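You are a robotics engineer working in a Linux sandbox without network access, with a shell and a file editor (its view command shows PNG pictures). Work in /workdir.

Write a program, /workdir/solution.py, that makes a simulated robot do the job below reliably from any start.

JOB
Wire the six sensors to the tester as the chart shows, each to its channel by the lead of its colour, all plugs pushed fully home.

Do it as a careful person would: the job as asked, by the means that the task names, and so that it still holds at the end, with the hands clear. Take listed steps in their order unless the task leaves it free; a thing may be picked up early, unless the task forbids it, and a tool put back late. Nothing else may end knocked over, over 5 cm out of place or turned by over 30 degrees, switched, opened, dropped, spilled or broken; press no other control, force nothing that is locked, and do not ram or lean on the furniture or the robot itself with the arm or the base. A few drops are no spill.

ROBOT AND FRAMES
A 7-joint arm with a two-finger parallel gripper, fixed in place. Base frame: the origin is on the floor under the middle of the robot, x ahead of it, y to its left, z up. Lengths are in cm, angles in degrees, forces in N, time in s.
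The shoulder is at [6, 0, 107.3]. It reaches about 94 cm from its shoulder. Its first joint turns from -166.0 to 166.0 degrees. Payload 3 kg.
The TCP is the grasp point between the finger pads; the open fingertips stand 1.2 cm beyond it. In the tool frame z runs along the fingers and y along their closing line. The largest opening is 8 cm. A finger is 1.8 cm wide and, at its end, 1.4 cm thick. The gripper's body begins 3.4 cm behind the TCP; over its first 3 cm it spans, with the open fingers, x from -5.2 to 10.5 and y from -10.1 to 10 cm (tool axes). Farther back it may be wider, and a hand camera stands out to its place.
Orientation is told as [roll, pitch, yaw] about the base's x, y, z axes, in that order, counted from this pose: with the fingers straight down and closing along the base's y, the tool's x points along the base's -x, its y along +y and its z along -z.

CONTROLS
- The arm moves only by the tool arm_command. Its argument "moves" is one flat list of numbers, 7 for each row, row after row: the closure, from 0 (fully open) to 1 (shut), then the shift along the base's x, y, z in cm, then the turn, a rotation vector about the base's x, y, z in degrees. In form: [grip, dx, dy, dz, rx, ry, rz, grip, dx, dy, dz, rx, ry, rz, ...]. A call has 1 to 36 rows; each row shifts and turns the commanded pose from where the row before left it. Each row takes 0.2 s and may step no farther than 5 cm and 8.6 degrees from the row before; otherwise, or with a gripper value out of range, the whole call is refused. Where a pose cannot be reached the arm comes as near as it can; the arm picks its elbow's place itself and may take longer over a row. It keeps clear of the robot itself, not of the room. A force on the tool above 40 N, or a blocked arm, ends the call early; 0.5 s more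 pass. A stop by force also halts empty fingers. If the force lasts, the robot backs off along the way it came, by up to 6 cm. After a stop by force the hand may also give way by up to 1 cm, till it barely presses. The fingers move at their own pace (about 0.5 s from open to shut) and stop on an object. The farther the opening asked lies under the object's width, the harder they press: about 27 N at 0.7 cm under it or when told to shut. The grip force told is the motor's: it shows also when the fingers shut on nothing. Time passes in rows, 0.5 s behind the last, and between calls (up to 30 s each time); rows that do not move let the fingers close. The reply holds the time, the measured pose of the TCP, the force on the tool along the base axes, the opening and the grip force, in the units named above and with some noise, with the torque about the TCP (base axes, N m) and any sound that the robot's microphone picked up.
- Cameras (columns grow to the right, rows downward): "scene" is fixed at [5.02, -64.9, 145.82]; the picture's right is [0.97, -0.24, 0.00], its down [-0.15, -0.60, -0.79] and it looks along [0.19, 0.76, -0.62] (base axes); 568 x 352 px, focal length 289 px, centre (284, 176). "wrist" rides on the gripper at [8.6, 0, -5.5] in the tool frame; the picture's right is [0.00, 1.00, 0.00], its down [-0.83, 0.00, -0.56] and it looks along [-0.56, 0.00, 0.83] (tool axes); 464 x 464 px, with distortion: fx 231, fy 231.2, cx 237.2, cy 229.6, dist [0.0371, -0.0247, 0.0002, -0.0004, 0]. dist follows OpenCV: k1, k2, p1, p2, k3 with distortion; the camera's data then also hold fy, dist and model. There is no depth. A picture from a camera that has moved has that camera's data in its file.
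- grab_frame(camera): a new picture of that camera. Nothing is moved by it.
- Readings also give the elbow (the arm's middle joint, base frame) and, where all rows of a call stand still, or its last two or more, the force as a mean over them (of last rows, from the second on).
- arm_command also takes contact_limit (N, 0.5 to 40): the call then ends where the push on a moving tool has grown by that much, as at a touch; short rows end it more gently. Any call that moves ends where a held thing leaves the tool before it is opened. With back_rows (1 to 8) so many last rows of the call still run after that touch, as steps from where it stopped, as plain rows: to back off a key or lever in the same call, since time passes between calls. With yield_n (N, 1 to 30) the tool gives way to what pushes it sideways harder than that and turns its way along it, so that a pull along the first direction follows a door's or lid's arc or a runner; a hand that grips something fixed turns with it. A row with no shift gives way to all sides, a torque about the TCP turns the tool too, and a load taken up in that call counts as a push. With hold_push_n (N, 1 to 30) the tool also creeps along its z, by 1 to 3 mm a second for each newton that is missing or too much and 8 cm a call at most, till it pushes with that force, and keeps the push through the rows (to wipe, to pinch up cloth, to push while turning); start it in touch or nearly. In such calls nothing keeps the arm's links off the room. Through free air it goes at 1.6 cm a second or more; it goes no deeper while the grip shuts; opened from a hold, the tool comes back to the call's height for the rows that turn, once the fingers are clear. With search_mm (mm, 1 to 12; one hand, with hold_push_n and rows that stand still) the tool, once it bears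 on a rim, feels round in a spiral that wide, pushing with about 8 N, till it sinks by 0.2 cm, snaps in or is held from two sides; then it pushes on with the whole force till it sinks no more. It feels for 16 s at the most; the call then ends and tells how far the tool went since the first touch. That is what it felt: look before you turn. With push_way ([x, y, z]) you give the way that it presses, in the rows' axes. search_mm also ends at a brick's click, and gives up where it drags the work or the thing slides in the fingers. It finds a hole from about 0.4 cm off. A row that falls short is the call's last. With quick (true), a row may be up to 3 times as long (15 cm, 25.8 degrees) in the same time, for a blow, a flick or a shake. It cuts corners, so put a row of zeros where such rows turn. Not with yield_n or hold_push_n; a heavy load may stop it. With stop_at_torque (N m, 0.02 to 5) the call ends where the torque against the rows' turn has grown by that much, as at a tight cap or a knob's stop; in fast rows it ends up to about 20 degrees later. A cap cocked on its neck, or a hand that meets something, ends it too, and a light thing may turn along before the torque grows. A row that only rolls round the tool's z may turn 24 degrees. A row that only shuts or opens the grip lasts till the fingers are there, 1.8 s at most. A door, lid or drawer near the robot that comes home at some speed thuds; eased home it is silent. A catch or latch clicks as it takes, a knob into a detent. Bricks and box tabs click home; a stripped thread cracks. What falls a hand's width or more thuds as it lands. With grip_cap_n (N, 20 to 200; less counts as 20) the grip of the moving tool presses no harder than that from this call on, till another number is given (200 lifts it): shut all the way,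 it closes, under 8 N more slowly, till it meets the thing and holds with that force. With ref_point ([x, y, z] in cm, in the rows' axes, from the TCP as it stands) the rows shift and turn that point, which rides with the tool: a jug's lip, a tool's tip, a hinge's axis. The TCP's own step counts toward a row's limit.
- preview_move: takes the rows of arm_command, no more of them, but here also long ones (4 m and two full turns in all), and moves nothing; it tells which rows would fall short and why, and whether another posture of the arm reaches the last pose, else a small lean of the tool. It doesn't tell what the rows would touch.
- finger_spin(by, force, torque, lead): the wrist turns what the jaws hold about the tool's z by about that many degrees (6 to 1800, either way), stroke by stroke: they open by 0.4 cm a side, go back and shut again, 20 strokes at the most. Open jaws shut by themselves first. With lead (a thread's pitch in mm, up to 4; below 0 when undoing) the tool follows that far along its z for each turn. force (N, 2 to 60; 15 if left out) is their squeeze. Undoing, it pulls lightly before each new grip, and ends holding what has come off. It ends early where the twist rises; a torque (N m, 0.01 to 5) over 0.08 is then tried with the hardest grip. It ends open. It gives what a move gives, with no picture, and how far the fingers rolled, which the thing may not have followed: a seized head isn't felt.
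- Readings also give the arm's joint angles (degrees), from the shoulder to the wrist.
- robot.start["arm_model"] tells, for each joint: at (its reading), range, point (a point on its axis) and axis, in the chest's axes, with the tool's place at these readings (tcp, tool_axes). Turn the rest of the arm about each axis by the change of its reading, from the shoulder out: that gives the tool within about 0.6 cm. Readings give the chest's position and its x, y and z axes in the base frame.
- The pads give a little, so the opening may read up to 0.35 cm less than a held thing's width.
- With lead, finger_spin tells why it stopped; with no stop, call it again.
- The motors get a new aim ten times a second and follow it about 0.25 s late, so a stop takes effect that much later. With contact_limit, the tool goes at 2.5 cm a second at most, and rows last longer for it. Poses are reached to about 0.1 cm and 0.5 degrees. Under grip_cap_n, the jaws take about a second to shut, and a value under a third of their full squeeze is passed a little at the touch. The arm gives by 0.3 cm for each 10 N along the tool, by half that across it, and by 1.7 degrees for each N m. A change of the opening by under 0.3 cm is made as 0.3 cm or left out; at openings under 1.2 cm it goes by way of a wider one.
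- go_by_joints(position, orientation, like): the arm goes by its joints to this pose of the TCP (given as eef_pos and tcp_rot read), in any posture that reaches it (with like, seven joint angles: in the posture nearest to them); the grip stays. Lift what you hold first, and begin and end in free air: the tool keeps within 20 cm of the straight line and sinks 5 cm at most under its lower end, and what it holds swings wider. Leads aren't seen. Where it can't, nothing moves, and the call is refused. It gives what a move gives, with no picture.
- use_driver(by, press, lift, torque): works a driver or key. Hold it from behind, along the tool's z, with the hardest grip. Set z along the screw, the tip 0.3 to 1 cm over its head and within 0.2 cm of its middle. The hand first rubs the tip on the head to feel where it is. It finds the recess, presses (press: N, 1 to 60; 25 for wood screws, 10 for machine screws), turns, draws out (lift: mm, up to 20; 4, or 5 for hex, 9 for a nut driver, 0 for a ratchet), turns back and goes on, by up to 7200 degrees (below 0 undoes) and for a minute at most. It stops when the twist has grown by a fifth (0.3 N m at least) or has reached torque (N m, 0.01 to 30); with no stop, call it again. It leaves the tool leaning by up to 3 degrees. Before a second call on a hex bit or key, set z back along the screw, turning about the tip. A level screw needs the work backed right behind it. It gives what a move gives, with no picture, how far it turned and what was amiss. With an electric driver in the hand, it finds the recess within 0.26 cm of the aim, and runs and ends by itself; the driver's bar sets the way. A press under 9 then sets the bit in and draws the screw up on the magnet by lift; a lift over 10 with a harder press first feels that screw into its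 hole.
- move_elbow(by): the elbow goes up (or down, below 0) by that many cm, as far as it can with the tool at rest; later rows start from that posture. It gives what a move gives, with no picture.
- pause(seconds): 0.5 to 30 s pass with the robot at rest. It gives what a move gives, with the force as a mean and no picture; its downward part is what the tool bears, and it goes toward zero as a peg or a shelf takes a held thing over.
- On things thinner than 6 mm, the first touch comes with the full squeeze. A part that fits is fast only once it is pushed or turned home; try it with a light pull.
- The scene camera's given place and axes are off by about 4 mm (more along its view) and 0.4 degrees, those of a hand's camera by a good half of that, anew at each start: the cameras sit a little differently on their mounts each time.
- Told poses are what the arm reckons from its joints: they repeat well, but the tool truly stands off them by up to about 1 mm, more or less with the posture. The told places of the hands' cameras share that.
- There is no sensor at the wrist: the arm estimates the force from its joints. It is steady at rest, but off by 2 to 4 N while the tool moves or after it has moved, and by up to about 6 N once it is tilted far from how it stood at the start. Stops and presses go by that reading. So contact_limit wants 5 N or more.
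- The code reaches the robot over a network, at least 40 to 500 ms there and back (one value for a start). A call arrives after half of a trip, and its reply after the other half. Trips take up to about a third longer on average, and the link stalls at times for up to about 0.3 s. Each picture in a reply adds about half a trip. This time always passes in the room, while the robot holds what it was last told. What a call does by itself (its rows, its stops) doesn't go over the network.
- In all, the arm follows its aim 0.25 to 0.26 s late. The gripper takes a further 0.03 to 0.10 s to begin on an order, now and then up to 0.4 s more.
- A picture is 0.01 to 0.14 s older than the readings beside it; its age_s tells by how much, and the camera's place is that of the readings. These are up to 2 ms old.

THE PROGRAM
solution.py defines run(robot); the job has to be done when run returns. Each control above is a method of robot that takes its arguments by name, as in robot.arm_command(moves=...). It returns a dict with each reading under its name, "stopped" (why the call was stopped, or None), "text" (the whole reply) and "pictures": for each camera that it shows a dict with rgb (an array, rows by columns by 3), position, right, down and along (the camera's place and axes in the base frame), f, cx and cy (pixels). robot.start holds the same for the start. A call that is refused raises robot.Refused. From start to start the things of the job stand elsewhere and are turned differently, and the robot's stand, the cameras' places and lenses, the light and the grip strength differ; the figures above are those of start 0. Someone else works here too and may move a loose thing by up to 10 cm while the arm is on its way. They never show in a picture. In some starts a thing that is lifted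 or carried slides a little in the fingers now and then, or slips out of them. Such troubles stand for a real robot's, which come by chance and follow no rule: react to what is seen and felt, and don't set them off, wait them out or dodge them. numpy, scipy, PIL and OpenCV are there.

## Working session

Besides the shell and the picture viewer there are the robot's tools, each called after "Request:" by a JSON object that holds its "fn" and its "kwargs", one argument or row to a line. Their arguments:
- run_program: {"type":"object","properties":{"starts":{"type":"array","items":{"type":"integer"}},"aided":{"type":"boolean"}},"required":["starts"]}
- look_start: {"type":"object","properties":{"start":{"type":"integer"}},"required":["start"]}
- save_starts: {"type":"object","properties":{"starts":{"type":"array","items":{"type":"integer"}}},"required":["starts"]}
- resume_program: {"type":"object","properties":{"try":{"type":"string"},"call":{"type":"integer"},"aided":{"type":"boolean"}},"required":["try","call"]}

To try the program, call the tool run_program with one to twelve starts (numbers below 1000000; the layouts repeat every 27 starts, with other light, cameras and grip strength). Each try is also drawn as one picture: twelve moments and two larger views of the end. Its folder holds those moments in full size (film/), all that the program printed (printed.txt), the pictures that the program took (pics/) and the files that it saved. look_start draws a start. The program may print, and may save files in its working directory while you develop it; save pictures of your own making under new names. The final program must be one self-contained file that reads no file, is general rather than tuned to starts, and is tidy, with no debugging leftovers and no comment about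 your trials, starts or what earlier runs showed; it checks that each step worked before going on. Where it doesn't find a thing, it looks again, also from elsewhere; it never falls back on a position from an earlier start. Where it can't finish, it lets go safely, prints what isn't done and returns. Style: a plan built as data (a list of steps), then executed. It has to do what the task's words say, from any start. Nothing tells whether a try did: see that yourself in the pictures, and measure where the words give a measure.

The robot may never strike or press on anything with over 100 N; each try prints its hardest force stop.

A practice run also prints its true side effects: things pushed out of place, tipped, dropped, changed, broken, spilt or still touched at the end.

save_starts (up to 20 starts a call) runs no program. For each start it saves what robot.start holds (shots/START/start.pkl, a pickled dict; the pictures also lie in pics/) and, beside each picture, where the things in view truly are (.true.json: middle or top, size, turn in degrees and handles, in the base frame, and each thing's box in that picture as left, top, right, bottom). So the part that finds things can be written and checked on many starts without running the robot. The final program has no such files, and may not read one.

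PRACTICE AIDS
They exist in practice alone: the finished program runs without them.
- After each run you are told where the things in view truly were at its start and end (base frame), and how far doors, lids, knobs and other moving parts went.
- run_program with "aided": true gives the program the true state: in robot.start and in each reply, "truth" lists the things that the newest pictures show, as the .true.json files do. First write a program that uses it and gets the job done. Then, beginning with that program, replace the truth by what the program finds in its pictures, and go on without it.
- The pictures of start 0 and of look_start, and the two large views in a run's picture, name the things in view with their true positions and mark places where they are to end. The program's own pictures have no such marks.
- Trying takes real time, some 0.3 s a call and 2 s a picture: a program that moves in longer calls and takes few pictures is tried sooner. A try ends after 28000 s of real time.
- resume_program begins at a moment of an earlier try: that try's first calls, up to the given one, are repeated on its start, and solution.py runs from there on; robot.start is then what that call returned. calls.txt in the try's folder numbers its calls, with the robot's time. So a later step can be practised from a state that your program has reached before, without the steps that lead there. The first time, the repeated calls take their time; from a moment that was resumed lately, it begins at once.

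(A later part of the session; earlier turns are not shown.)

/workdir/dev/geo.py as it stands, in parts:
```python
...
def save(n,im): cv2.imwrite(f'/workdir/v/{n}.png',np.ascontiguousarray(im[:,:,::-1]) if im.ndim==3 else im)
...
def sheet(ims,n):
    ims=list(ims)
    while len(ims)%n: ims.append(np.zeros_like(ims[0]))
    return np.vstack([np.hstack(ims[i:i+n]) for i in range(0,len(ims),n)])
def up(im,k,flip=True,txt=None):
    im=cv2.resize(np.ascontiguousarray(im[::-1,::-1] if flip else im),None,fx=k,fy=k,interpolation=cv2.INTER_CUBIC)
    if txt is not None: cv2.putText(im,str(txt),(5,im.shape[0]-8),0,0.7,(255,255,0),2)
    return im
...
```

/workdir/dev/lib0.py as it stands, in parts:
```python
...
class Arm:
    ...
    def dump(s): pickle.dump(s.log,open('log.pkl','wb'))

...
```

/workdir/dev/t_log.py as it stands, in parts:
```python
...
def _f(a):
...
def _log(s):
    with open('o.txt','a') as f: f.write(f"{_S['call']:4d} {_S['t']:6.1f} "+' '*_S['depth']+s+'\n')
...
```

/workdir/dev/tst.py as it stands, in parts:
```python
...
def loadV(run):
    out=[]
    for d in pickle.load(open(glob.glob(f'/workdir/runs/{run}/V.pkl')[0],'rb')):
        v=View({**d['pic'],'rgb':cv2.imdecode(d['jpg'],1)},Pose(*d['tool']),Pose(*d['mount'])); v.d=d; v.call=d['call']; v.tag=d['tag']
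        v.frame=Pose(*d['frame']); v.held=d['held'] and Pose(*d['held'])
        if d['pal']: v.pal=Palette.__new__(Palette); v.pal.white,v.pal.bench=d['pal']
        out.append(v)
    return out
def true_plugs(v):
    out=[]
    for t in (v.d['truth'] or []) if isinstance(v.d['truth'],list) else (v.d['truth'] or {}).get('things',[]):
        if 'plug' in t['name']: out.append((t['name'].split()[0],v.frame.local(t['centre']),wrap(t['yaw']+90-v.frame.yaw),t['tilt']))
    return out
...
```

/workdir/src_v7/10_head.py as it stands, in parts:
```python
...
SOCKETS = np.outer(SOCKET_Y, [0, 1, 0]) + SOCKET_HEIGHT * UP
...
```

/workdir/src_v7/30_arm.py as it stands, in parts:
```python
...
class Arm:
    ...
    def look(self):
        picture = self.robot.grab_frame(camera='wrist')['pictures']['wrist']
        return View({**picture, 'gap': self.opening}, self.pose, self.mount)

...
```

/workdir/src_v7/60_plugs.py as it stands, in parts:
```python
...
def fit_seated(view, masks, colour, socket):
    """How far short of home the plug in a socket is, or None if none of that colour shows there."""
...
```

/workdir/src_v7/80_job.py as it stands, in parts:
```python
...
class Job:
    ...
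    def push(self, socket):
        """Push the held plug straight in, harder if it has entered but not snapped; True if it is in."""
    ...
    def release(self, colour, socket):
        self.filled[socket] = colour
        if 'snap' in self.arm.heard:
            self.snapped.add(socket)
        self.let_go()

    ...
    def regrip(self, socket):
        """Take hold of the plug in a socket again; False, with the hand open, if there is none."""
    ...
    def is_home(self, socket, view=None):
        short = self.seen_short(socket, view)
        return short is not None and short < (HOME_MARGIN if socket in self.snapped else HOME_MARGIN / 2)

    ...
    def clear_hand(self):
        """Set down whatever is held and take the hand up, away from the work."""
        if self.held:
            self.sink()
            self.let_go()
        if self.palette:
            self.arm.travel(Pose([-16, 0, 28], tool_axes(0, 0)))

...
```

Request:
{"fn": "run_program", "kwargs": {
  "starts": [81001,81002,81003,81007,81010,81012,81013,81018,81019,81020,81021,81022],
  "aided": true
}}

```text
start 81001: the program ran to its end; ended at 918 s after 299 calls; force stops 0; side effects: none; picture: runs/027_start81001/film.png
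truly, at the start (base frame, cm): yellow lead middle [57.4, 40.6, 74.4]; yellow plug middle [69.8, 40.2, 74.7], turned -107.0 degrees; yellow plug middle [67.8, 33.6, 74.7], turned -108.0 degrees; blue lead middle [60.0, 47.1, 74.4]; blue plug middle [68.3, 56.2, 74.7], turned -60.0 degrees; blue plug middle [72.2, 50.4, 74.7], turned -60.0 degrees; red lead middle [55.8, 10.5, 74.5]; red plug middle [68.2, 9.1, 74.7], turned -117.0 degrees; red plug middle [65.0, 2.9, 74.7], turned -117.0 degrees; purple lead middle [50.1, 21.5, 74.3]; purple plug middle [62.3, 18.9, 74.7], turned -119.0 degrees; purple plug middle [58.9, 12.7, 74.7], turned -119.0 degrees; white lead middle [57.8, -26.1, 74.3]; white plug middle [69.2, -21.0, 74.7], turned -82.0 degrees; white plug middle [70.1, -27.9, 74.7], turned -82.0 degrees; orange lead middle [45.8, 6.9, 74.3]
truly, at the end (base frame, cm): yellow lead middle [62.7, 34.7, 75.7]; yellow plug middle [72.9, 46.1, 78.3], turned -89.0 degrees; yellow plug middle [73.0, 24.0, 78.2], turned -91.0 degrees; blue lead middle [62.9, 27.6, 76.2]; blue plug middle [73.0, 15.2, 78.2], turned -90.0 degrees; blue plug middle [73.0, 39.5, 78.2], turned 90.0 degrees; red lead middle [63.0, 23.1, 75.9]; red plug middle [73.0, 10.8, 78.2], turned -90.0 degrees; red plug middle [73.0, 32.9, 78.2], turned 90.0 degrees; purple lead middle [63.6, 6.0, 75.7]; purple plug middle [73.0, 19.6, 78.2], turned -90.0 degrees; purple plug middle [73.0, -6.9, 78.2], turned -90.0 degrees; white lead middle [61.9, -5.5, 75.6]; white plug middle [73.0, 2.0, 78.2], turned -90.0 degrees; white plug middle [73.0, -13.5, 78.2], turned -90.0 degrees; orange lead middle [63.8, -6.8, 75.9]

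start 81002: the program ran to its end; ended at 868 s after 300 calls; force stops 0; side effects: none; picture: runs/027_start81002/film.png
truly, at the start (base frame, cm): yellow lead middle [47.5, 44.9, 74.3]; yellow plug middle [60.5, 45.8, 74.7], turned -103.0 degrees; yellow plug middle [57.8, 39.1, 74.7], turned -95.0 degrees; blue lead middle [47.0, 48.4, 74.6]; blue plug middle [53.9, 57.9, 74.7], turned -58.0 degrees; blue plug middle [59.1, 53.2, 74.7], turned -57.0 degrees; red lead middle [51.8, 7.3, 74.3]; red plug middle [63.0, 11.5, 74.7], turned -79.0 degrees; red plug middle [64.3, 4.6, 74.7], turned -79.0 degrees; purple lead middle [46.8, 28.9, 74.3]; purple plug middle [58.5, 24.5, 74.7], turned -127.0 degrees; purple plug middle [54.3, 18.9, 74.7], turned -127.0 degrees; white lead middle [59.3, -30.9, 74.3]; white plug middle [66.5, -20.8, 74.7], turned -52.0 degrees; white plug middle [70.8, -26.3, 74.7], turned -52.0 degrees; orange lead middle [40.5, 1.6, 74.3]
truly, at the end (base frame, cm): yellow lead middle [57.7, 39.7, 75.6]; yellow plug middle [68.0, 51.1, 78.2], turned -90.0 degrees; yellow plug middle [68.0, 29.0, 78.2], turned -91.0 degrees; blue lead middle [58.0, 32.6, 76.6]; blue plug middle [68.0, 20.2, 78.2], turned -90.0 degrees; blue plug middle [68.0, 44.5, 78.2], turned 90.0 degrees; red lead middle [57.7, 27.6, 75.6]; red plug middle [68.0, 37.9, 78.2], turned -89.0 degrees; red plug middle [68.0, 15.8, 78.2], turned -90.0 degrees; purple lead middle [58.4, 11.1, 75.8]; purple plug middle [68.0, 24.6, 78.1], turned -90.0 degrees; purple plug middle [68.0, -1.9, 78.2], turned -91.0 degrees; white lead middle [57.1, -1.1, 76.0]; white plug middle [68.0, -8.5, 78.2], turned 90.0 degrees; white plug middle [68.0, 7.0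, 78.2], turned -90.0 degrees; orange lead middle [58.9, -1.8, 75.8]

start 81003: the program ran to its end; ended at 816 s after 281 calls; force stops 0; side effects: none; picture: runs/027_start81003/film.png
truly, at the start (base frame, cm): yellow lead middle [18.1, 52.3, 74.3]; yellow plug middle [25.1, 62.5, 74.7], turned -51.0 degrees; yellow plug middle [29.6, 57.1, 74.7], turned -51.0 degrees; blue lead middle [13.3, 65.5, 74.3]; blue plug middle [14.6, 77.9, 74.7], turned -22.0 degrees; blue plug middle [21.1, 75.2, 74.7], turned -22.0 degrees; red lead middle [46.8, 37.6, 74.3]; red plug middle [52.2, 48.8, 74.7], turned -42.0 degrees; red plug middle [57.4, 44.1, 74.7], turned -42.0 degrees; purple lead middle [35.2, 49.4, 74.3]; purple plug middle [39.8, 61.0, 74.7], turned -38.0 degrees; purple plug middle [45.2, 56.6, 74.7], turned -38.0 degrees; white lead middle [59.4, 11.6, 74.3]; white plug middle [65.3, 22.6, 74.7], turned -45.0 degrees; white plug middle [70.3, 17.7, 74.7], turned -45.0 degrees; orange lead middle [53.6, 20.6, 74.3]
truly, at the end (base frame, cm): yellow lead middle [27.1, 62.0, 76.0]; yellow plug middle [41.7, 61.5, 78.2], turned 135.0 degrees; yellow plug middle [26.0, 77.1, 78.2], turned -45.0 degrees; blue lead middle [32.1, 56.9, 76.8]; blue plug middle [47.9, 55.3, 78.2], turned -45.0 degrees; blue plug middle [30.7, 72.5, 78.2], turned 135.0 degrees; red lead middle [35.5, 53.0, 75.8]; red plug middle [35.4, 67.8, 78.2], turned -45.0 degrees; red plug middle [51.0, 52.2, 78.2], turned -45.0 degrees; purple lead middle [47.7, 42.8, 75.7]; purple plug middle [63.5, 39.7, 78.2], turned -45.0 degrees; purple plug middle [44.8, 58.4, 78.2], turned 135.0 degrees; white lead middle [55.4, 32.3, 76.4]; white plug middle [68.2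, 35.0, 78.2], turned 135.0 degrees; white plug middle [57.2, 46.0, 78.2], turned -45.0 degrees; orange lead middle [57.0, 33.3, 75.8]

start 81007: the program ran to its end; ended at 791 s after 283 calls; force stops 0; side effects: none; picture: runs/027_start81007/film.png
truly, at the start (base frame, cm): yellow lead middle [7.7, 54.3, 74.4]; yellow plug middle [18.5, 60.5, 74.7], turned -74.0 degrees; yellow plug middle [20.2, 53.9, 74.7], turned -73.0 degrees; blue lead middle [3.3, 54.9, 74.4]; blue plug middle [2.6, 67.2, 74.7], turned -13.0 degrees; blue plug middle [9.4, 65.9, 74.7], turned -15.0 degrees; red lead middle [32.8, 29.9, 74.4]; red plug middle [37.4, 41.5, 74.7], turned -37.0 degrees; red plug middle [42.9, 37.2, 74.7], turned -39.0 degrees; purple lead middle [23.8, 50.9, 74.3]; purple plug middle [28.3, 62.9, 74.7], turned -43.0 degrees; purple plug middle [33.4, 58.1, 74.7], turned -43.0 degrees; white lead middle [51.8, 5.7, 74.3]; white plug middle [51.6, 18.1, 74.7], turned -16.0 degrees; white plug middle [58.3, 16.2, 74.7], turned -16.0 degrees; orange lead middle [41.3, 28.0, 74.3]
truly, at the end (base frame, cm): yellow lead middle [19.6, 61.9, 75.7]; yellow plug middle [19.0, 77.1, 78.2], turned -45.0 degrees; yellow plug middle [34.6, 61.5, 78.2], turned -46.0 degrees; blue lead middle [25.0, 57.1, 76.4]; blue plug middle [40.8, 55.3, 78.2], turned -45.0 degrees; blue plug middle [23.7, 72.5, 78.2], turned 135.0 degrees; red lead middle [28.6, 52.8, 75.8]; red plug middle [28.3, 67.8, 78.2], turned -45.0 degrees; red plug middle [44.0, 52.2, 78.2], turned -45.0 degrees; purple lead middle [41.0, 41.9, 75.8]; purple plug middle [37.8, 58.3, 78.2], turned -43.0 degrees; purple plug middle [56.5, 39.7, 78.2], turned -46.0 degrees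; white lead middle [47.6, 32.7, 75.7]; white plug middle [50.2, 45.9, 78.2], turned -45.0 degrees; white plug middle [61.1, 35.0, 78.2], turned -45.0 degrees; orange lead middle [50.1, 33.2, 75.9]

start 81010: the program ran to its end; ended at 934 s after 334 calls; force stops 0; side effects: none; picture: runs/027_start81010/film.png
truly, at the start (base frame, cm): yellow lead middle [12.4, 59.7, 74.3]; yellow plug middle [19.4, 70.2, 74.7], turned -50.0 degrees; yellow plug middle [23.6, 64.5, 74.7], turned -53.0 degrees; blue lead middle [9.0, 69.8, 74.3]; red lead middle [41.7, 41.8, 74.3]; red plug middle [50.0, 51.1, 74.7], turned -58.0 degrees; red plug middle [53.7, 45.2, 74.7], turned -58.0 degrees; purple lead middle [29.9, 41.2, 74.3]; purple plug middle [33.2, 53.2, 74.7], turned -31.0 degrees; purple plug middle [39.1, 49.5, 74.7], turned -31.0 degrees; white lead middle [52.6, 22.6, 74.3]; white plug middle [63.1, 29.2, 74.7], turned -75.0 degrees; white plug middle [65.0, 22.4, 74.7], turned -75.0 degrees; orange lead middle [35.0, 30.5, 74.3]; orange plug middle [45.7, 37.0, 74.7], turned -75.0 degrees; orange plug middle [47.5, 30.2, 74.7], turned -75.0 degrees
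truly, at the end (base frame, cm): yellow lead middle [23.5, 65.2, 75.7]; yellow plug middle [22.5, 80.7, 78.2], turned -45.0 degrees; yellow plug middle [38.1, 65.0, 78.2], turned -46.0 degrees; blue lead middle [28.6, 60.4, 76.7]; blue plug middle [44.4, 58.8, 78.2], turned -45.0 degrees; blue plug middle [27.2, 76.0, 78.2], turned 135.0 degrees; red lead middle [32.7, 55.9, 75.7]; red plug middle [31.9, 71.3, 78.2], turned -45.0 degrees; red plug middle [47.5, 55.7, 78.2], turned -45.0 degrees; purple lead middle [44.0, 46.3, 75.9]; purple plug middle [60.0, 43.2, 78.2], turned -45.0 degrees; purple plug middle [41.3, 61.9, 78.1], turned 136.0 degrees; white lead middle [51.6, 35.9, 76.0]; white plug middle [64.7, 38.5, 78.2], turned 135.0 degrees; white plug middle [53.7, 49.5, 78.2], turned 135.0 degrees; orange lead middle [53.4, 36.8, 75.9]

start 81012: the program ran to its end; ended at 818 s after 306 calls; force stops 0; side effects: none; picture: runs/027_start81012/film.png
truly, at the start (base frame, cm): yellow lead middle [20.9, 41.5, 74.3]; yellow plug middle [21.0, 53.9, 74.7], turned -17.0 degrees; yellow plug middle [27.7, 51.9, 74.7], turned -17.0 degrees; blue lead middle [10.6, 57.4, 74.3]; blue plug middle [13.6, 69.5, 74.7], turned -30.0 degrees; blue plug middle [19.6, 65.9, 74.7], turned -30.0 degrees; red lead middle [44.6, 30.7, 74.3]; red plug middle [50.9, 41.4, 74.7], turned -47.0 degrees; red plug middle [55.7, 36.3, 74.7], turned -47.0 degrees; purple lead middle [35.8, 34.2, 74.3]; purple plug middle [39.7, 46.0, 74.7], turned -35.0 degrees; purple plug middle [45.4, 42.0, 74.7], turned -35.0 degrees; white lead middle [46.7, 8.5, 74.3]; white plug middle [57.2, 15.1, 74.7], turned -74.0 degrees; white plug middle [59.2, 8.4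, 74.7], turned -74.0 degrees; orange lead middle [52.5, 21.6, 74.3]
truly, at the end (base frame, cm): yellow lead middle [27.1, 54.9, 76.4]; yellow plug middle [41.7, 54.4, 78.2], turned 136.0 degrees; yellow plug middle [26.1, 70.0, 78.2], turned -45.0 degrees; blue lead middle [32.1, 49.9, 76.4]; blue plug middle [47.9, 48.2, 78.2], turned -45.0 degrees; blue plug middle [30.7, 65.4, 78.2], turned 135.0 degrees; red lead middle [36.1, 45.4, 76.1]; red plug middle [51.0, 45.1, 78.2], turned 135.0 degrees; red plug middle [35.4, 60.7, 78.2], turned -45.0 degrees; purple lead middle [47.8, 35.8, 75.9]; purple plug middle [63.5, 32.6, 78.2], turned -45.0 degrees; purple plug middle [44.8, 51.3, 78.2], turned 135.0 degrees; white lead middle [54.6, 25.6, 75.8]; white plug middle [57.2, 38.9, 78.2], turned -45.0 degrees; white plug middle [68.2, 27.9, 78.2], turned -45.0 degrees; orange lead middle [57.4, 25.8, 76.3]

start 81013: the program ran to its end; ended at 881 s after 327 calls; force stops 0; side effects: none; picture: runs/027_start81013/film.png
truly, at the start (base frame, cm): yellow lead middle [25.1, 60.1, 74.3]; yellow plug middle [33.9, 69.0, 74.7], turned -61.0 degrees; yellow plug middle [37.3, 62.8, 74.7], turned -61.0 degrees; blue lead middle [18.3, 57.6, 74.4]; blue plug middle [24.8, 68.4, 74.7], turned -46.0 degrees; blue plug middle [29.3, 63.1, 74.7], turned -49.0 degrees; red lead middle [45.4, 42.9, 74.3]; red plug middle [54.3, 51.7, 74.7], turned -62.0 degrees; red plug middle [57.6, 45.5, 74.7], turned -62.0 degrees; purple lead middle [34.3, 46.2, 74.3]; purple plug middle [40.9, 56.8, 74.7], turned -48.0 degrees; purple plug middle [45.6, 51.6, 74.7], turned -48.0 degrees; white lead middle [61.7, 26.0, 74.3]; white plug middle [72.6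, 31.8, 74.7], turned -77.0 degrees; white plug middle [74.1, 25.0, 74.7], turned -77.0 degrees; orange lead middle [52.0, 25.2, 74.4]
truly, at the end (base frame, cm): yellow lead middle [30.8, 66.5, 77.3]; yellow plug middle [29.6, 80.7, 78.2], turned -45.0 degrees; yellow plug middle [45.2, 65.1, 78.2], turned -46.0 degrees; blue lead middle [35.6, 60.7, 76.4]; blue plug middle [51.4, 58.8, 78.2], turned -45.0 degrees; blue plug middle [34.2, 76.0, 78.2], turned 135.0 degrees; red lead middle [42.7, 56.6, 77.5]; red plug middle [54.5, 55.7, 78.2], turned -52.0 degrees; red plug middle [38.9, 71.3, 78.2], turned -172.0 degrees; purple lead middle [50.9, 46.1, 75.7]; purple plug middle [48.3, 61.9, 78.2], turned -45.0 degrees; purple plug middle [67.0, 43.2, 78.2], turned -46.0 degrees; white lead middle [59.2, 35.9, 75.9]; white plug middle [71.7, 38.5, 78.2], turned 135.0 degrees; white plug middle [60.7, 49.4, 78.1], turned -45.0 degrees; orange lead middle [60.6, 36.6, 76.2]

start 81018: the program ran to its end; ended at 909 s after 294 calls; force stops 0; side effects: none; picture: runs/027_start81018/film.png
truly, at the start (base frame, cm): yellow lead middle [8.6, 55.3, 74.3]; yellow plug middle [17.8, 63.6, 74.7], turned -64.0 degrees; yellow plug middle [20.9, 57.4, 74.7], turned -64.0 degrees; blue lead middle [-7.7, 61.7, 74.3]; blue plug middle [3.2, 67.8, 74.7], turned -77.0 degrees; blue plug middle [4.7, 61.0, 74.7], turned -77.0 degrees; red lead middle [33.2, 34.8, 74.3]; red plug middle [39.2, 45.7, 74.7], turned -45.0 degrees; red plug middle [44.2, 40.8, 74.7], turned -45.0 degrees; purple lead middle [22.6, 46.0, 74.3]; purple plug middle [30.9, 55.3, 74.7], turned -58.0 degrees; purple plug middle [34.6, 49.3, 74.7], turned -58.0 degrees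; white lead middle [43.0, 10.7, 74.3]; white plug middle [52.3, 19.0, 74.7], turned -65.0 degrees; white plug middle [55.3, 12.7, 74.7], turned -65.0 degrees; orange lead middle [38.8, 24.7, 74.3]
truly, at the end (base frame, cm): yellow lead middle [16.0, 59.1, 75.7]; yellow plug middle [31.1, 58.0, 78.2], turned -45.0 degrees; yellow plug middle [15.5, 73.6, 78.2], turned 135.0 degrees; blue lead middle [21.9, 53.0, 76.1]; blue plug middle [20.1, 68.9, 78.2], turned -45.0 degrees; blue plug middle [37.3, 51.7, 78.2], turned -45.0 degrees; red lead middle [26.1, 48.8, 76.2]; red plug middle [24.8, 64.3, 78.2], turned -22.0 degrees; red plug middle [40.4, 48.6, 78.2], turned -45.0 degrees; purple lead middle [37.0, 38.8, 75.7]; purple plug middle [34.2, 54.8, 78.2], turned -45.0 degrees; purple plug middle [52.9, 36.1, 78.2], turned -46.0 degrees; white lead middle [44.0, 29.3, 75.8]; white plug middle [46.6, 42.4, 78.2], turned -45.0 degrees; white plug middle [57.6, 31.4, 78.2], turned -45.0 degrees; orange lead middle [46.6, 30.0, 76.0]

start 81019: the program ran to its end; ended at 895 s after 321 calls; force stops 0; side effects: none; picture: runs/027_start81019/film.png
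truly, at the start (base frame, cm): yellow lead middle [6.6, 53.8, 74.4]; yellow plug middle [11.4, 65.2, 74.7], turned -39.0 degrees; yellow plug middle [16.8, 60.8, 74.7], turned -40.0 degrees; blue lead middle [-3.8, 65.0, 74.3]; blue plug middle [2.5, 75.7, 74.7], turned -47.0 degrees; blue plug middle [7.3, 70.6, 74.7], turned -47.0 degrees; red lead middle [31.9, 36.2, 74.3]; red plug middle [36.4, 47.8, 74.7], turned -37.0 degrees; red plug middle [42.0, 43.6, 74.7], turned -37.0 degrees; purple lead middle [13.6, 57.7, 74.3]; purple plug middle [22.5, 66.3, 74.7], turned -62.0 degrees; purple plug middle [25.8, 60.1, 74.7], turned -62.0 degrees; white lead middle [55.3, 13.4, 74.3]; white plug middle [56.3, 25.8, 74.7], turned -21.0 degrees; white plug middle [62.8, 23.3, 74.7], turned -21.0 degrees; orange lead middle [46.5, 29.7, 74.3]
truly, at the end (base frame, cm): yellow lead middle [16.3, 65.4, 75.5]; yellow plug middle [15.4, 80.7, 78.2], turned -45.0 degrees; yellow plug middle [31.0, 65.0, 78.2], turned -45.0 degrees; blue lead middle [21.8, 60.0, 76.3]; blue plug middle [20.1, 76.0, 78.2], turned -45.0 degrees; blue plug middle [37.3, 58.8, 78.2], turned -45.0 degrees; red lead middle [25.7, 56.2, 75.8]; red plug middle [40.4, 55.7, 78.2], turned 135.0 degrees; red plug middle [24.8, 71.3, 78.2], turned -45.0 degrees; purple lead middle [37.2, 45.8, 75.6]; purple plug middle [34.2, 61.9, 78.2], turned -45.0 degrees; purple plug middle [52.9, 43.2, 78.3], turned -45.0 degrees; white lead middle [44.8, 35.8, 76.4]; white plug middle [57.6, 38.5, 78.2], turned 135.0 degrees; white plug middle [46.6, 49.5, 78.2], turned -45.0 degrees; orange lead middle [46.3, 36.4, 75.6]

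start 81020: the program ran to its end; ended at 812 s after 294 calls; force stops 0; side effects: none; picture: runs/027_start81020/film.png
truly, at the start (base frame, cm): yellow lead middle [53.1, 24.6, 74.3]; yellow plug middle [64.9, 28.5, 74.7], turned -88.0 degrees; yellow plug middle [65.1, 21.5, 74.7], turned -88.0 degrees; blue lead middle [52.4, 34.6, 74.3]; blue plug middle [63.2, 40.9, 74.7], turned -76.0 degrees; blue plug middle [64.9, 34.1, 74.7], turned -76.0 degrees; red lead middle [64.9, -3.4, 74.3]; red plug middle [76.9, -0.2, 74.7], turned -91.0 degrees; red plug middle [76.8, -7.2, 74.7], turned -91.0 degrees; purple lead middle [62.2, 15.1, 74.3]; purple plug middle [71.9, 23.7, 74.7], turned -76.0 degrees; purple plug middle [73.6, 16.9, 74.7], turned -76.0 degrees; white lead middle [51.6, -38.1, 74.3]; white plug middle [60.4, -29.2, 74.7], turned -61.0 degrees; white plug middle [63.8, -35.3, 74.7], turned -61.0 degrees; orange lead middle [64.0, -22.2, 74.3]
truly, at the end (base frame, cm): yellow lead middle [68.0, 24.6, 76.0]; yellow plug middle [78.0, 14.0, 78.2], turned 90.0 degrees; yellow plug middle [78.0, 36.1, 78.2], turned -90.0 degrees; blue lead middle [68.1, 17.6, 76.5]; blue plug middle [78.0, 5.2, 78.2], turned -90.0 degrees; blue plug middle [78.0, 29.5, 78.2], turned 90.0 degrees; red lead middle [67.8, 11.5, 76.2]; red plug middle [78.0, 0.8, 78.2], turned 90.0 degrees; red plug middle [78.0, 22.9, 78.2], turned -90.0 degrees; purple lead middle [68.7, -4.7, 75.8]; purple plug middle [77.9, 9.5, 78.2], turned -87.0 degrees; purple plug middle [77.9, -16.8, 78.2], turned -92.0 degrees; white lead middle [67.0, -16.5, 76.4]; white plug middle [78.0, -23.5, 78.2], turned 90.0 degrees; white plug middle [78.0, -8.0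, 78.2], turned -90.0 degrees; orange lead middle [68.5, -17.2, 75.8]

start 81021: the program ran to its end; ended at 1079 s after 356 calls; force stops 0; side effects: none; picture: runs/027_start81021/film.png
truly, at the start (base frame, cm): yellow lead middle [4.5, 52.2, 74.3]; yellow plug middle [12.3, 61.9, 74.7], turned -56.0 degrees; yellow plug middle [16.3, 56.1, 74.7], turned -55.0 degrees; blue lead middle [-7.8, 61.2, 74.2]; blue plug middle [0.4, 70.5, 74.7], turned -58.0 degrees; blue plug middle [4.2, 64.6, 74.7], turned -58.0 degrees; red lead middle [37.2, 39.4, 74.3]; red plug middle [37.5, 51.8, 74.7], turned -18.0 degrees; red plug middle [44.2, 49.7, 74.7], turned -18.0 degrees; purple lead middle [16.6, 58.9, 74.3]; purple plug middle [25.5, 67.6, 74.7], turned -62.0 degrees; purple plug middle [28.8, 61.4, 74.7], turned -62.0 degrees; white lead middle [33.4, 19.3, 74.1]; white plug middle [41.7, 28.6, 74.7], turned -58.0 degrees; white plug middle [45.3, 22.6, 74.7], turned -58.0 degrees; orange lead middle [38.4, 27.7, 74.9]
truly, at the end (base frame, cm): yellow lead middle [16.0, 66.1, 75.7]; yellow plug middle [31.1, 65.0, 78.2], turned -45.0 degrees; yellow plug middle [15.5, 80.7, 78.2], turned 135.0 degrees; blue lead middle [22.0, 60.0, 76.0]; blue plug middle [20.1, 76.0, 78.2], turned -45.0 degrees; blue plug middle [37.3, 58.8, 78.2], turned -45.0 degrees; red lead middle [25.8, 55.7, 75.8]; red plug middle [24.8, 71.3, 78.2], turned -45.0 degrees; red plug middle [40.4, 55.7, 78.2], turned -45.0 degrees; purple lead middle [36.7, 46.1, 76.0]; purple plug middle [34.2, 61.9, 78.2], turned -45.0 degrees; purple plug middle [52.9, 43.2, 78.2], turned -45.0 degrees; white lead middle [43.8, 36.8, 76.3]; white plug middle [57.6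, 38.5, 78.2], turned -45.0 degrees; white plug middle [46.6, 49.5, 78.2], turned 135.0 degrees; orange lead middle [47.3, 35.8, 76.0]

start 81022: the program ran to its end; ended at 829 s after 291 calls; force stops 0; side effects: none; picture: runs/027_start81022/film.png
truly, at the start (base frame, cm): yellow lead middle [11.7, 45.5, 74.3]; yellow plug middle [12.0, 58.0, 74.7], turned -18.0 degrees; yellow plug middle [18.6, 55.8, 74.7], turned -18.0 degrees; blue lead middle [3.9, 63.9, 74.3]; blue plug middle [7.7, 75.7, 74.7], turned -34.0 degrees; blue plug middle [13.5, 71.8, 74.7], turned -34.0 degrees; red lead middle [30.5, 33.4, 74.4]; red plug middle [32.2, 45.6, 74.7], turned -25.0 degrees; red plug middle [38.7, 43.0, 74.7], turned -27.0 degrees; purple lead middle [18.1, 60.8, 74.6]; purple plug middle [26.9, 68.0, 74.7], turned -69.0 degrees; purple plug middle [29.4, 61.4, 74.7], turned -69.0 degrees; white lead middle [47.5, 16.2, 74.3]; white plug middle [53.3, 27.2, 74.7], turned -44.0 degrees; white plug middle [58.3, 22.3, 74.7], turned -44.0 degrees; orange lead middle [36.0, 33.8, 74.3]
truly, at the end (base frame, cm): yellow lead middle [16.2, 65.8, 76.0]; yellow plug middle [31.1, 65.0, 78.2], turned -45.0 degrees; yellow plug middle [15.4, 80.7, 78.2], turned 135.0 degrees; blue lead middle [21.8, 60.2, 75.9]; blue plug middle [20.1, 76.0, 78.2], turned -45.0 degrees; blue plug middle [37.3, 58.8, 78.2], turned -45.0 degrees; red lead middle [25.1, 56.4, 75.6]; red plug middle [24.8, 71.3, 78.2], turned -44.0 degrees; red plug middle [40.4, 55.7, 78.2], turned -45.0 degrees; purple lead middle [37.5, 45.6, 75.9]; purple plug middle [34.2, 61.9, 78.2], turned -45.0 degrees; purple plug middle [52.9, 43.2, 78.2], turned -46.0 degrees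; white lead middle [44.1, 36.4, 75.7]; white plug middle [46.6, 49.5, 78.2], turned -45.0 degrees; white plug middle [57.6, 38.5, 78.2], turned -45.0 degrees; orange lead middle [46.6, 36.4, 75.6]
```

```bash
cd /workdir; dev/sm 027 900
```

```text
027_start81001 ['299', '917.8']  ybrypbrowpwo x -1.60..-1.51 
  67 YELLOW; 103 push(0) -> False; 103 withdraw(0); 108 * insert T(-2.3,33.1,5.2 y1 l18) F[-10.6,-0.3,0.2] gap 1.29 g42  [0.44, 0.0, 0.2]; 
  236 BLUE; 240 G(P(-6.8,41.1 y59) -8.8 c6.1 y47 l5); 244 * take T(-12.1,33.9,1.4 y47 l5) F[0.0,-0.9,0.9] gap 0.32 g42; 244 free_place P(-14.0,41.1 y30); 258 * hoist T(-5.4,40.9,44.8 y45 l32) F[-2.2,0.0,-1.2] gap 1.29 g42 touch; 
027_start81002 ['300', '867.7']  ybrypbrowpwo x -1.58..-1.57 
  33 YELLOW; gj; 53 hold[-0.07, -0.12, -6.89, 0.9]; 
  117 ORANGE; 135 hold[0.08, -0.04, -4.16, 0.92]; 
  158 WHITE; 191 hold[0.47, -0.62, -29.32, 0.83]; 191 measure_hold False; 191 insert -> False; 191 free_place P(-20.0,-32.5 y0); 
027_start81003 ['281', '816.2']  ybrypbr-wpw- x -1.59..-1.52 
027_start81007 ['283', '791.2']  ybrypbr-wpw- x -1.52..-1.43 
  146 YELLOW; 164 hold[0.0, -0.22, -10.46, 0.92]; 
  187 RED; 191 G(P(-13.7,-5.0 y9) -0.1 c5.7 y-21 l20); 206 hold[0.51, -0.11, -3.43, 0.9]; gj; 
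027_start81010 ['334', '934.2']  ybrypbrowpwo x -1.56..-1.45 
  67 YELLOW; 94 G(P(-22.7,39.1 y90) -0.1 c3.2 y120 l20); 101 measure_hold False; 101 insert -> False; 101 free_place P(-14.0,25.1 y0); 
  203 WHITE; 221 hold[0.08, -0.11, -14.57, 0.78]; 221 measure_hold False; 221 insert -> False; 221 free_place P(-24.0,-5.0 y0); 242 hold[-0.13, 0.18, -14.58, 0.76]; 242 measure_hold False; 242 insert -> False; 242 free_place P(-24.0,-11.0 y0); 
027_start81012 ['306', '817.5']  ybrypbr-wpw- x -1.57..-1.49 
  75 YELLOW; gj; 110 hold[0.1, -0.57, -19.42, 0.95]; 110 measure_hold False; 110 insert -> False; 110 free_place P(-18.0,17.0 y0); gj; 
  213 WHITE; 231 hold[-0.05, -0.03, -5.37, 0.76]; 
  254 BLUE; gj; 274 hold[0.08, -0.29, -6.7, 0.89]; 
027_start81013 ['327', '881.4']  ybrypbrowpwo x -1.72..-1.57 
  66 YELLOW; 79 * connect T(-18.7,43.7,49.1 y42 l20) F[3.3,1.3,-1.5] gap 1.31 g26 thud; 
  186 BLUE; 205 hold[0.38, 0.18, 18.84, 0.68]; 205 measure_hold False; 205 insert -> False; 205 free_place P(-20.0,6.2 y0); 213 refit_lying P(-19.1,6.6,1.1 y-37 p19); 
  250 RED; gj; 256 G(P(-6.5,-11.7 y-8) -0.4 c4.5 y-28 l25); 259 * take T(-6.7,-11.7,3.9 y-28 l26 r1) F[1.7,1.3,7.4] gap 2.82 g0 touch; 260 * take T(-6.7,-11.7,3.7 y-28 l26) F[-0.3,1.1,1.3] gap 2.82 g0 touch; 263 take -> False ; gj; 269 G(P(-4.6,-4.8 y-15) -5.7 c5.7 y-13 l5); 273 * take T(-10.1,-3.3,1.4 y-12 l5) F[1.4,2.5,-2.5] gap 0.29 g26; 273 free_place P(-22.0,5.1 y-8); 
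  318 INSPECT; 324 seated(white,8) -> 0.09; 
027_start81018 ['294', '908.5']  ybrypbr-wpw- x -1.57..-1.48 
  148 RED; 152 G(P(-4.5,-3.4 y-0) -5.7 c5.9 y-0 l5); 156 * take T(-10.1,-3.3,1.4 y0 l5) F[-0.8,-2.2,-0.7] gap 0.27 g41; 156 free_place P(-16.0,8.5 y-0); gj; gj; 
027_start81019 ['321', '895.1']  ybrypbrowpw- x -1.49..-1.37 
  33 PURPLE; gj; 47 * connect T(-17.7,3.4,49.0 y24 l20) F[-0.1,-1.1,-0.5] gap 1.33 g24 thud; 
  75 YELLOW; 102 survey([yellow]); 107 G(P(-19.2,38.4 y83) -4.1 c5.5 y84 l5); 111 * take T(-19.6,34.4,1.4 y84 l5) F[0.7,-0.4,1.5] gap 0.29 g24; 111 free_place P(-14.0,24.4 y42); 
  131 RED; 139 * hoist T(-8.7,-5.0,8.2 y9 l24) F[-1.5,-0.9,-0.5] gap 0.00 g18 SLIP; 139 hoist() -> False; gj; gj; 
  226 WHITE; 246 push(8) -> False; 246 withdraw(8); 251 * insert T(-2.0,-11.0,5.4 y-0 l16) F[-8.8,-0.3,1.7] gap 1.32 g24 snap  [0.53, 0.61, 0.12]; 
027_start81020 ['294', '812.1']  ybrypbrowpwo x -1.67..-1.55 
  110 RED; 114 G(P(-2.7,-10.1 y-2) -5.7 c5.7 y0 l5); 118 * take T(-8.5,-10.0,1.4 y0 l5) F[-0.1,-3.9,0.6] gap 0.23 g44; 118 free_place P(-10.0,-10.1 y-1); gj; 
027_start81021 ['356', '1079.3']  ybrypbr-wpw- x -1.48..-1.40 
  77 WHITE; 98 push(10) -> False; 98 withdraw(10); 103 * insert T(-2.1,-26.6,5.1 y2 l17) F[-9.5,-0.8,0.1] gap 1.32 g24  [0.53, 0.44, 0.19]; 
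  125 PURPLE; gj; 137 * connect T(-10.0,8.5,49.0 y-0 l-10) F[0.6,-1.5,-1.0] gap 1.32 g24 thud; gj; 
  168 YELLOW; 195 survey([yellow]); 202 refit_lying P(-21.0,39.2,1.0 y80 p14); 
  214 RED; 223 * hoist T(-5.4,-3.4,45.2 y13 l32) F[1.5,0.2,-6.7] gap 1.32 g24 touch; 224 * hoist T(-5.5,-3.3,45.5 y13 l31) F[2.1,-1.1,-11.5] gap 1.32 g24 touch; 224 hoist() -> False; 224 sink(); 229 G(P(-15.4,-9.2 y30) -5.5 c11.4 y30 l5); 232 * take T(-20.2,-12.0,1.6 y30 l5) F[-0.5,-0.8,5.0] gap 2.81 g0 touch; 234 * take T(-20.2,-12.0,1.7 y30 l5) F[1.8,-0.3,-0.4] gap 0.00 g18; 236 take -> False ; 238 survey([red]); 255 survey -> False; 255 G(P(-15.3,-3.6 y0) -5.5 c9.2 y0 l5); 259 * take T(-20.8,-3.6,1.5 y0 l5) F[0.9,-1.1,-0.1] gap 0.35 g24; 259 free_place P(-22.0,4.4 y0);
027_start81022 ['291', '829.1']  ybrypbr-wpw- x -1.55..-1.52 
  31 ORANGE; gj; 60 G(P(-22.7,-5.3 y90) -0.1 c3.6 y120 l20); 
  197 PURPLE; 214 hold[0.13, -0.09, -7.91, 0.92]; 
```

```bash
cd /workdir; dev/lg 027_start81013 250 330 | grep -v -E 'go_by|^[0-9]+ +J' | cut -c1-110; cd dev; python3 - <<'E'
from tst import *
V=loadV('027_start81013')
for v in V:
    for c,p,y,t in true_plugs(v):
        if c=='white' and abs(p[1]+11)<1 and p[2]>3.5 and p[0]>-3: print(v.call,p.round(2).tolist(),round(y),t,end=' | ')
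sel=[v for v in V if v.call>=254]; print([v.call for v in sel])
sel=[sel[i] for i in (1,2,3,-9,-7,-6,-5,-4,-3,-2)]
save('a',sheet([up(v.rgb[60:424],0.8,txt=v.call) for v in sel],5))
E
```

```text
250   fit_seated(blue,1) -> 0.03
250 connect -> True
250 connect(red)
256  take(red,G(P(-6.54,-11.77 y-8) -0.4 c4.5 y-28 l25))
258   refit_lying(red,P(-6.54,-11.77 y-8)) -> P(-6.54,-11.77 y-8)
259   * take T(-6.74,-11.65,3.91 y-28 l26 r1) F[1.7,1.3,7.4] gap 2.82 g0  touch
260   * take T(-6.68,-11.65,3.72 y-28 l26) F[-0.3,1.1,1.3] gap 2.82 g0  touch
263  take -> False
269  take(red,G(P(-4.65,-4.85 y-15) -5.7 c5.7 y-13 l5))
273   * take T(-10.12,-3.31,1.40 y-12 l5) F[1.4,2.5,-2.5] gap 0.29 g26
273  lay_down(red,P(-4.65,-4.85 y-15))
273   free_place(red,P(-4.65,-4.85 y-15)) -> P(-22.00,5.15 y-8)
279  take(red,G(P(-26.66,6.03 y52) -0.4 c0.0 y52 l20))
281   refit_lying(red,P(-26.66,6.03 y52)) -> P(-26.66,6.03 y52)
284   * take T(-26.92,5.66,1.61 y52 l20) F[0.6,2.4,-1.7] gap 1.34 g26
288  choose_landing(red) -> [6,[-23.0,26.7,0.0]]
292  insert(red,6)
293    fit_held [[0.04,-0.06,0.4],0.86]
293   measure_hold(red,6) -> True
295    * push T(-2.06,-2.17,5.09 y-0 l20) F[-2.2,1.1,0.0] gap 1.34 g26 snap touch
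296   push(6) -> True
300   fit_seated(red,6) -> -0.03
304  take(red,G(P(-20.73,21.97 y82) -0.4 c0.0 y82 l20))
306   refit_lying(red,P(-20.73,21.97 y82)) -> P(-20.73,21.97 y82)
309   * take T(-20.76,21.55,1.59 y81 l20) F[0.6,2.4,0.8] gap 1.31 g26
310  insert(red,2)
311    fit_held [[0.1,-0.12,0.64],0.86]
311   measure_hold(red,2) -> True
313    * push T(-2.02,19.94,5.12 y-0 l20) F[-1.6,0.6,-0.7] gap 1.31 g26 snap touch
314   push(2) -> True
318   fit_seated(red,2) -> 0.00
318 connect -> True
318 inspect()
320   fit_seated(yellow,0) -> -0.01
320   fit_seated(blue,1) -> 0.02
320   fit_seated(red,2) -> -0.05
322   fit_seated(yellow,3) -> -0.05
322   fit_seated(purple,4) -> -0.04
322   fit_seated(blue,5) -> -0.08
324   fit_seated(red,6) -> -0.02
324   fit_seated(orange,7) -> -0.04
324   fit_seated(white,8) -> 0.09
326   fit_seated(purple,9) -> -0.01
326   fit_seated(white,10) -> -0.05
326   fit_seated(orange,11) -> 0.01
326 inspect -> True
327 end
50 [-1.58, -10.96, 4.09] 0 90 | 52 [-1.58, -10.96, 4.09] 0 90 | 54 [-1.58, -10.96, 4.09] 0 90 | 59 [-1.58, -10.96, 4.09] 0 90 | 66 [-1.58, -10.96, 4.09] 0 90 | 68 [-1.58, -10.96, 4.09] 0 90 | 70 [-1.58, -10.96, 4.09] 0 90 | 78 [-1.58, -10.96, 4.09] 0 90 | 84 [-1.58, -10.96, 4.09] 0 90 | 91 [-1.58, -10.96, 4.09] 0 90 | 93 [-1.58, -10.96, 4.09] 0 90 | 95 [-1.58, -10.96, 4.09] 0 90 | 100 [-1.58, -10.96, 4.09] 0 90 | 107 [-1.58, -10.96, 4.09] 0 90 | 109 [-1.58, -10.96, 4.09] 0 90 | 111 [-1.58, -10.96, 4.09] 0 90 | 118 [-1.58, -10.96, 4.09] 0 90 | 124 [-1.58, -10.96, 4.09] 0 90 | 131 [-1.58, -10.96, 4.09] 0 90 | 133 [-1.58, -10.96, 4.09] 0 90 | 135 [-1.58, -10.96, 4.09] 0 90 | 140 [-1.58, -10.96, 4.09] 0 90 | 147 [-1.58, -10.96, 4.09] 0 90 | 149 [-1.58, -10.96, 4.09] 0 90 | 151 [-1.58, -10.96, 4.09] 0 90 | 158 [-1.58, -10.96, 4.09] 0 90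 | 163 [-1.58, -10.96, 4.09] 0 90 | 170 [-1.58, -10.96, 4.09] 0 90 | 172 [-1.58, -10.96, 4.09] 0 90 | 174 [-1.58, -10.96, 4.09] 0 90 | 179 [-1.58, -10.96, 4.09] 0 90 | 186 [-1.58, -10.96, 4.09] 0 90 | 188 [-1.58, -10.96, 4.09] 0 90 | 190 [-1.58, -10.96, 4.09] 0 90 | 192 [-1.58, -10.96, 4.09] 0 90 | 199 [-1.58, -10.96, 4.09] 0 90 | 205 [-1.58, -10.96, 4.09] 0 90 | 211 [-1.58, -10.96, 4.09] 0 90 | 213 [-1.58, -10.96, 4.09] 0 90 | 221 [-1.58, -10.96, 4.09] 0 90 | 227 [-1.58, -10.96, 4.09] 0 90 | 234 [-1.58, -10.96, 4.09] 0 90 | 236 [-1.58, -10.96, 4.09] 0 90 | 238 [-1.58, -10.96, 4.09] 0 90 | 243 [-1.58, -10.96, 4.09] 0 90 | 250 [-1.58, -10.96, 4.09] 0 90 | 254 [-1.58, -10.96, 4.09] 0 90 | 256 [-1.58, -10.96, 4.09] 0 90 | 258 [-1.58, -10.96, 4.09] 0 90 | 267 [-1.72, -10.96, 3.99] 1 94 | 269 [-1.72, -10.96, 3.99] 1 94 | 279 [-1.72, -10.96, 3.99] 1 93 | 281 [-1.72, -10.96, 3.99] 1 93 | 288 [-1.72, -10.96, 3.99] 0 93 | 293 [-1.72, -10.96, 3.99] 0 93 | 300 [-1.72, -10.96, 3.99] 0 93 | 302 [-1.72, -10.96, 3.99] 0 93 | 304 [-1.72, -10.96, 3.99] 0 93 | 306 [-1.72, -10.96, 3.99] 0 93 | 311 [-1.72, -10.96, 3.99] 0 93 | 318 [-1.72, -10.96, 3.99] 0 93 | 320 [-1.72, -10.96, 3.99] 0 93 | 322 [-1.72, -10.96, 3.99] 0 93 | 324 [-1.72, -10.96, 3.99] 0 93 | 326 [-1.72, -10.96, 3.99] 0 93 | [254, 256, 258, 267, 269, 279, 281, 288, 293, 300, 302, 304, 306, 311, 318, 320, 322, 324, 326]
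```

View /workdir/v/a.png

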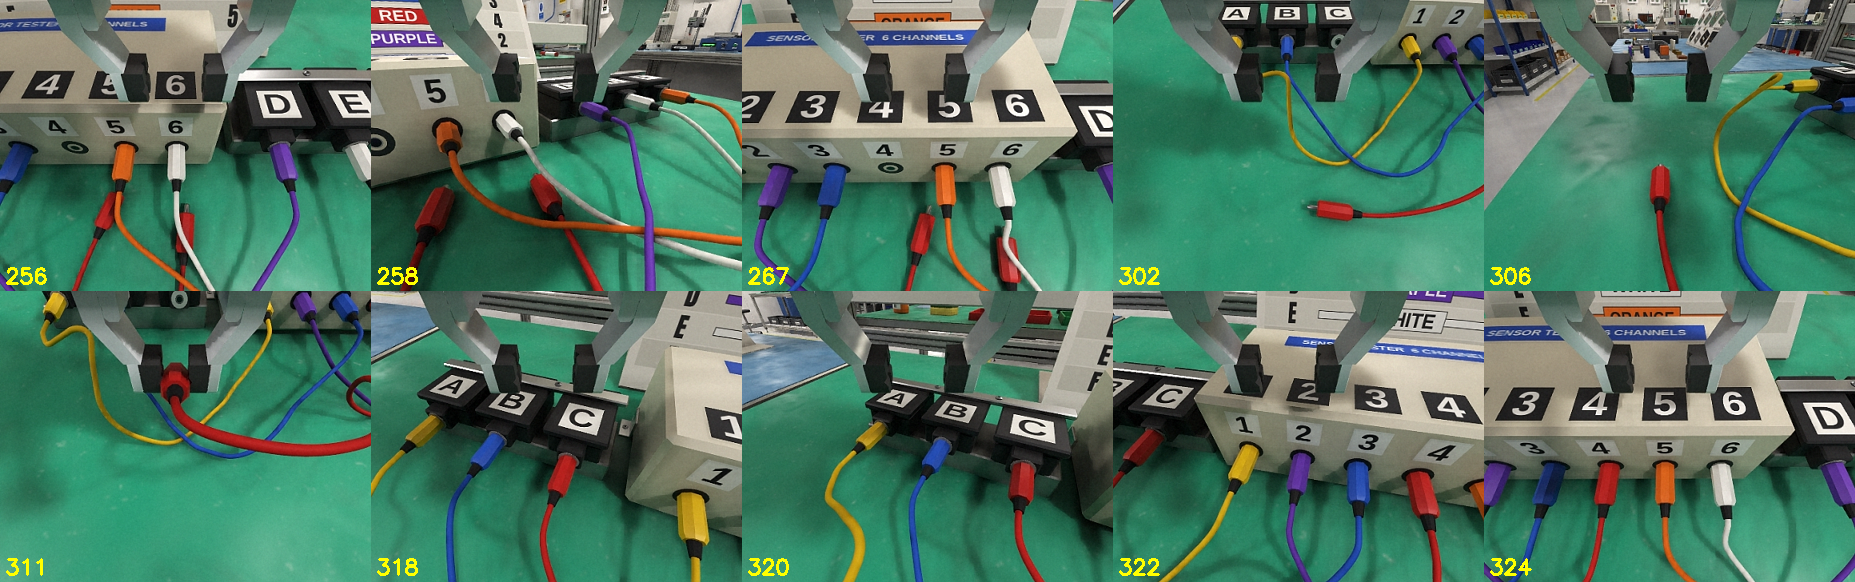

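```bash
cd /workdir/dev; cat > insp.py <<'E'
from tst import *
import re,sys
from multiprocessing import Pool
def one(d):
    run=os.path.basename(d); out=[]
    if not os.path.exists(d+'/V.pkl'): return out
    V=[v for v in loadV(run) if 'inspect' in v.tag][:4]
    if len(V)<4: return out
    for k,v in enumerate(V):
        masks=v.pal.masks(v); T={}
        for c,p,y,t in true_plugs(v):
            s=int(np.linalg.norm(SOCKETS-p,axis=1).argmin())
            if np.linalg.norm(SOCKETS[s]-p)<3: T[s]=(p[0],t)
        for s in range(3*k,3*k+3):
            if s in v.d['filled']:
                r=fit_seated(v,masks,v.d['filled'][s],s)
                out.append((run,s,np.nan if r is None else r,*T.get(s,(np.nan,np.nan))))
    return out
with Pool(4) as P: R=P.map(one,sorted(glob.glob('/workdir/runs/01[4-9]*')+glob.glob('/workdir/runs/02[27]*')))
pickle.dump(R,open('/tmp/insp.pkl','wb'))
E
OMP_NUM_THREADS=1 python3 insp.py; python3 - <<'E'
import pickle,numpy as np
np.set_printoptions(suppress=True,linewidth=200,precision=3)
R=[r for r in pickle.load(open('/tmp/insp.pkl','rb')) if len(r)==12]
A=np.array([[x[2] for x in r] for r in R]); T=np.array([[x[4] for x in r] for r in R]); X=np.array([[x[3] for x in r] for r in R])
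D=A-np.nanmedian(A,axis=1,keepdims=True)
print(A.shape,'median per run',np.nanmedian(A,axis=1).min(),np.nanmedian(A,axis=1).max())
print('mean',np.nanmean(A,0)); print('sd  ',np.nanstd(A,0)); print('Dsd ',np.nanstd(D,0))
for th in (.04,.05,.06,.07,.08,.1): print(th,(A>th).sum(),(D>th).sum())
for i,j in zip(*np.where((D>0.075)|(A>0.06)|(np.abs(T-90)>1.5))): print(R[i][j][0],j,A[i,j].round(3),D[i,j].round(3),(X[i,j]-np.nanmedian(X[i])).round(2),T[i,j])
E
```

```text
(60, 12) median per run -0.08299509510397911 -0.006631278991699218
mean [-0.035 -0.008 -0.048 -0.049 -0.035 -0.048 -0.044 -0.044 -0.022 -0.018 -0.05  -0.011]
sd   [0.04  0.037 0.04  0.023 0.029 0.024 0.02  0.024 0.032 0.03  0.031 0.033]
Dsd  [0.037 0.032 0.035 0.019 0.025 0.017 0.016 0.02  0.027 0.027 0.029 0.032]
0.04 21 82
0.05 10 58
0.06 7 34
0.07 6 26
0.08 1 17
0.1 0 4
014_start28 0 -0.115 -0.032 -0.04 87.0
014_start28 4 -0.021 0.062 -0.08 93.0
014_start39 1 0.07 0.086 -0.0 90.0
014_start39 8 0.034 0.05 -0.07 92.0
014_start41 9 -0.017 0.018 -0.04 88.0
014_start45 8 0.032 0.058 0.0 92.0
014_start45 10 0.031 0.056 0.02 94.0
014_start46 9 0.022 0.086 -0.06 91.0
014_start46 11 0.014 0.078 nan nan
014_start48 5 -0.022 0.024 -0.01 92.0
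014_start50 8 -0.051 -0.015 -0.05 87.0
014_start51 9 0.037 0.092 -0.03 91.0
014_start51 11 0.041 0.096 nan nan
014_start52 0 0.056 0.082 -0.03 91.0
014_start52 1 0.073 0.1 -0.02 90.0
015_start10432 1 0.078 0.1 0.01 93.0
015_start3040 0 0.037 0.07 -0.1 92.0
015_start3040 4 0.001 0.034 -0.01 92.0
015_start3040 6 0.015 0.048 0.0 92.0
015_start3040 10 -0.04 -0.007 0.02 92.0
015_start3040 11 -0.035 -0.002 0.03 88.0
015_start7777 0 -0.04 0.001 -0.12 87.0
015_start7777 4 0.029 0.069 -0.1 93.0
015_start8100 11 0.061 0.083 -0.07 92.0
015_start9058 0 0.029 0.087 -0.08 91.0
016_start11519 1 0.041 0.077 -0.02 90.0
016_start7777 9 0.046 0.08 -0.12 92.0
018_start20027 11 0.043 0.081 nan nan
018_start20029 9 0.074 0.088 -0.05 92.0
018_start20036 11 0.044 0.081 nan nan
018_start20039 10 0.031 0.037 -0.09 92.0
018_start20042 1 0.043 0.1 -0.06 93.0
018_start20042 10 0.0 0.057 -0.1 93.0
018_start20048 4 -0.017 0.021 -0.0 92.0
019_start30033 1 0.043 0.071 -0.06 92.0
019_start30037 0 0.031 0.076 0.07 91.0
019_start30037 8 0.07 0.116 -0.07 93.0
022_start54021 11 0.036 0.107 nan nan
027_start81001 0 -0.143 -0.113 -0.05 87.0
027_start81001 11 0.054 0.084 -0.04 91.0
027_start81002 4 0.019 0.051 -0.0 92.0
027_start81010 4 -0.006 0.027 -0.01 92.0
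027_start81013 7 -0.039 -0.008 0.0 88.0
027_start81013 8 0.094 0.125 -0.07 93.0
027_start81019 9 -0.033 0.036 -0.04 88.0
```

```bash
cd /workdir; cat > /tmp/body.py <<'E'
for s in (8,4):
    c=job.filled[s]
    arm.heard=''
    if job.regrip(s):
        _log(f'after regrip heard [{arm.heard}] {_f(arm.pose)}')
        job.push(s); _log(f'after push heard [{arm.heard}] {_f(arm.pose)}')
        job.release(c,s); job.is_home(s)
job.clear_hand(); arm.look()
E
dev/rs 027_start81013 326 /tmp/body.py
```

```text
(no output)
```

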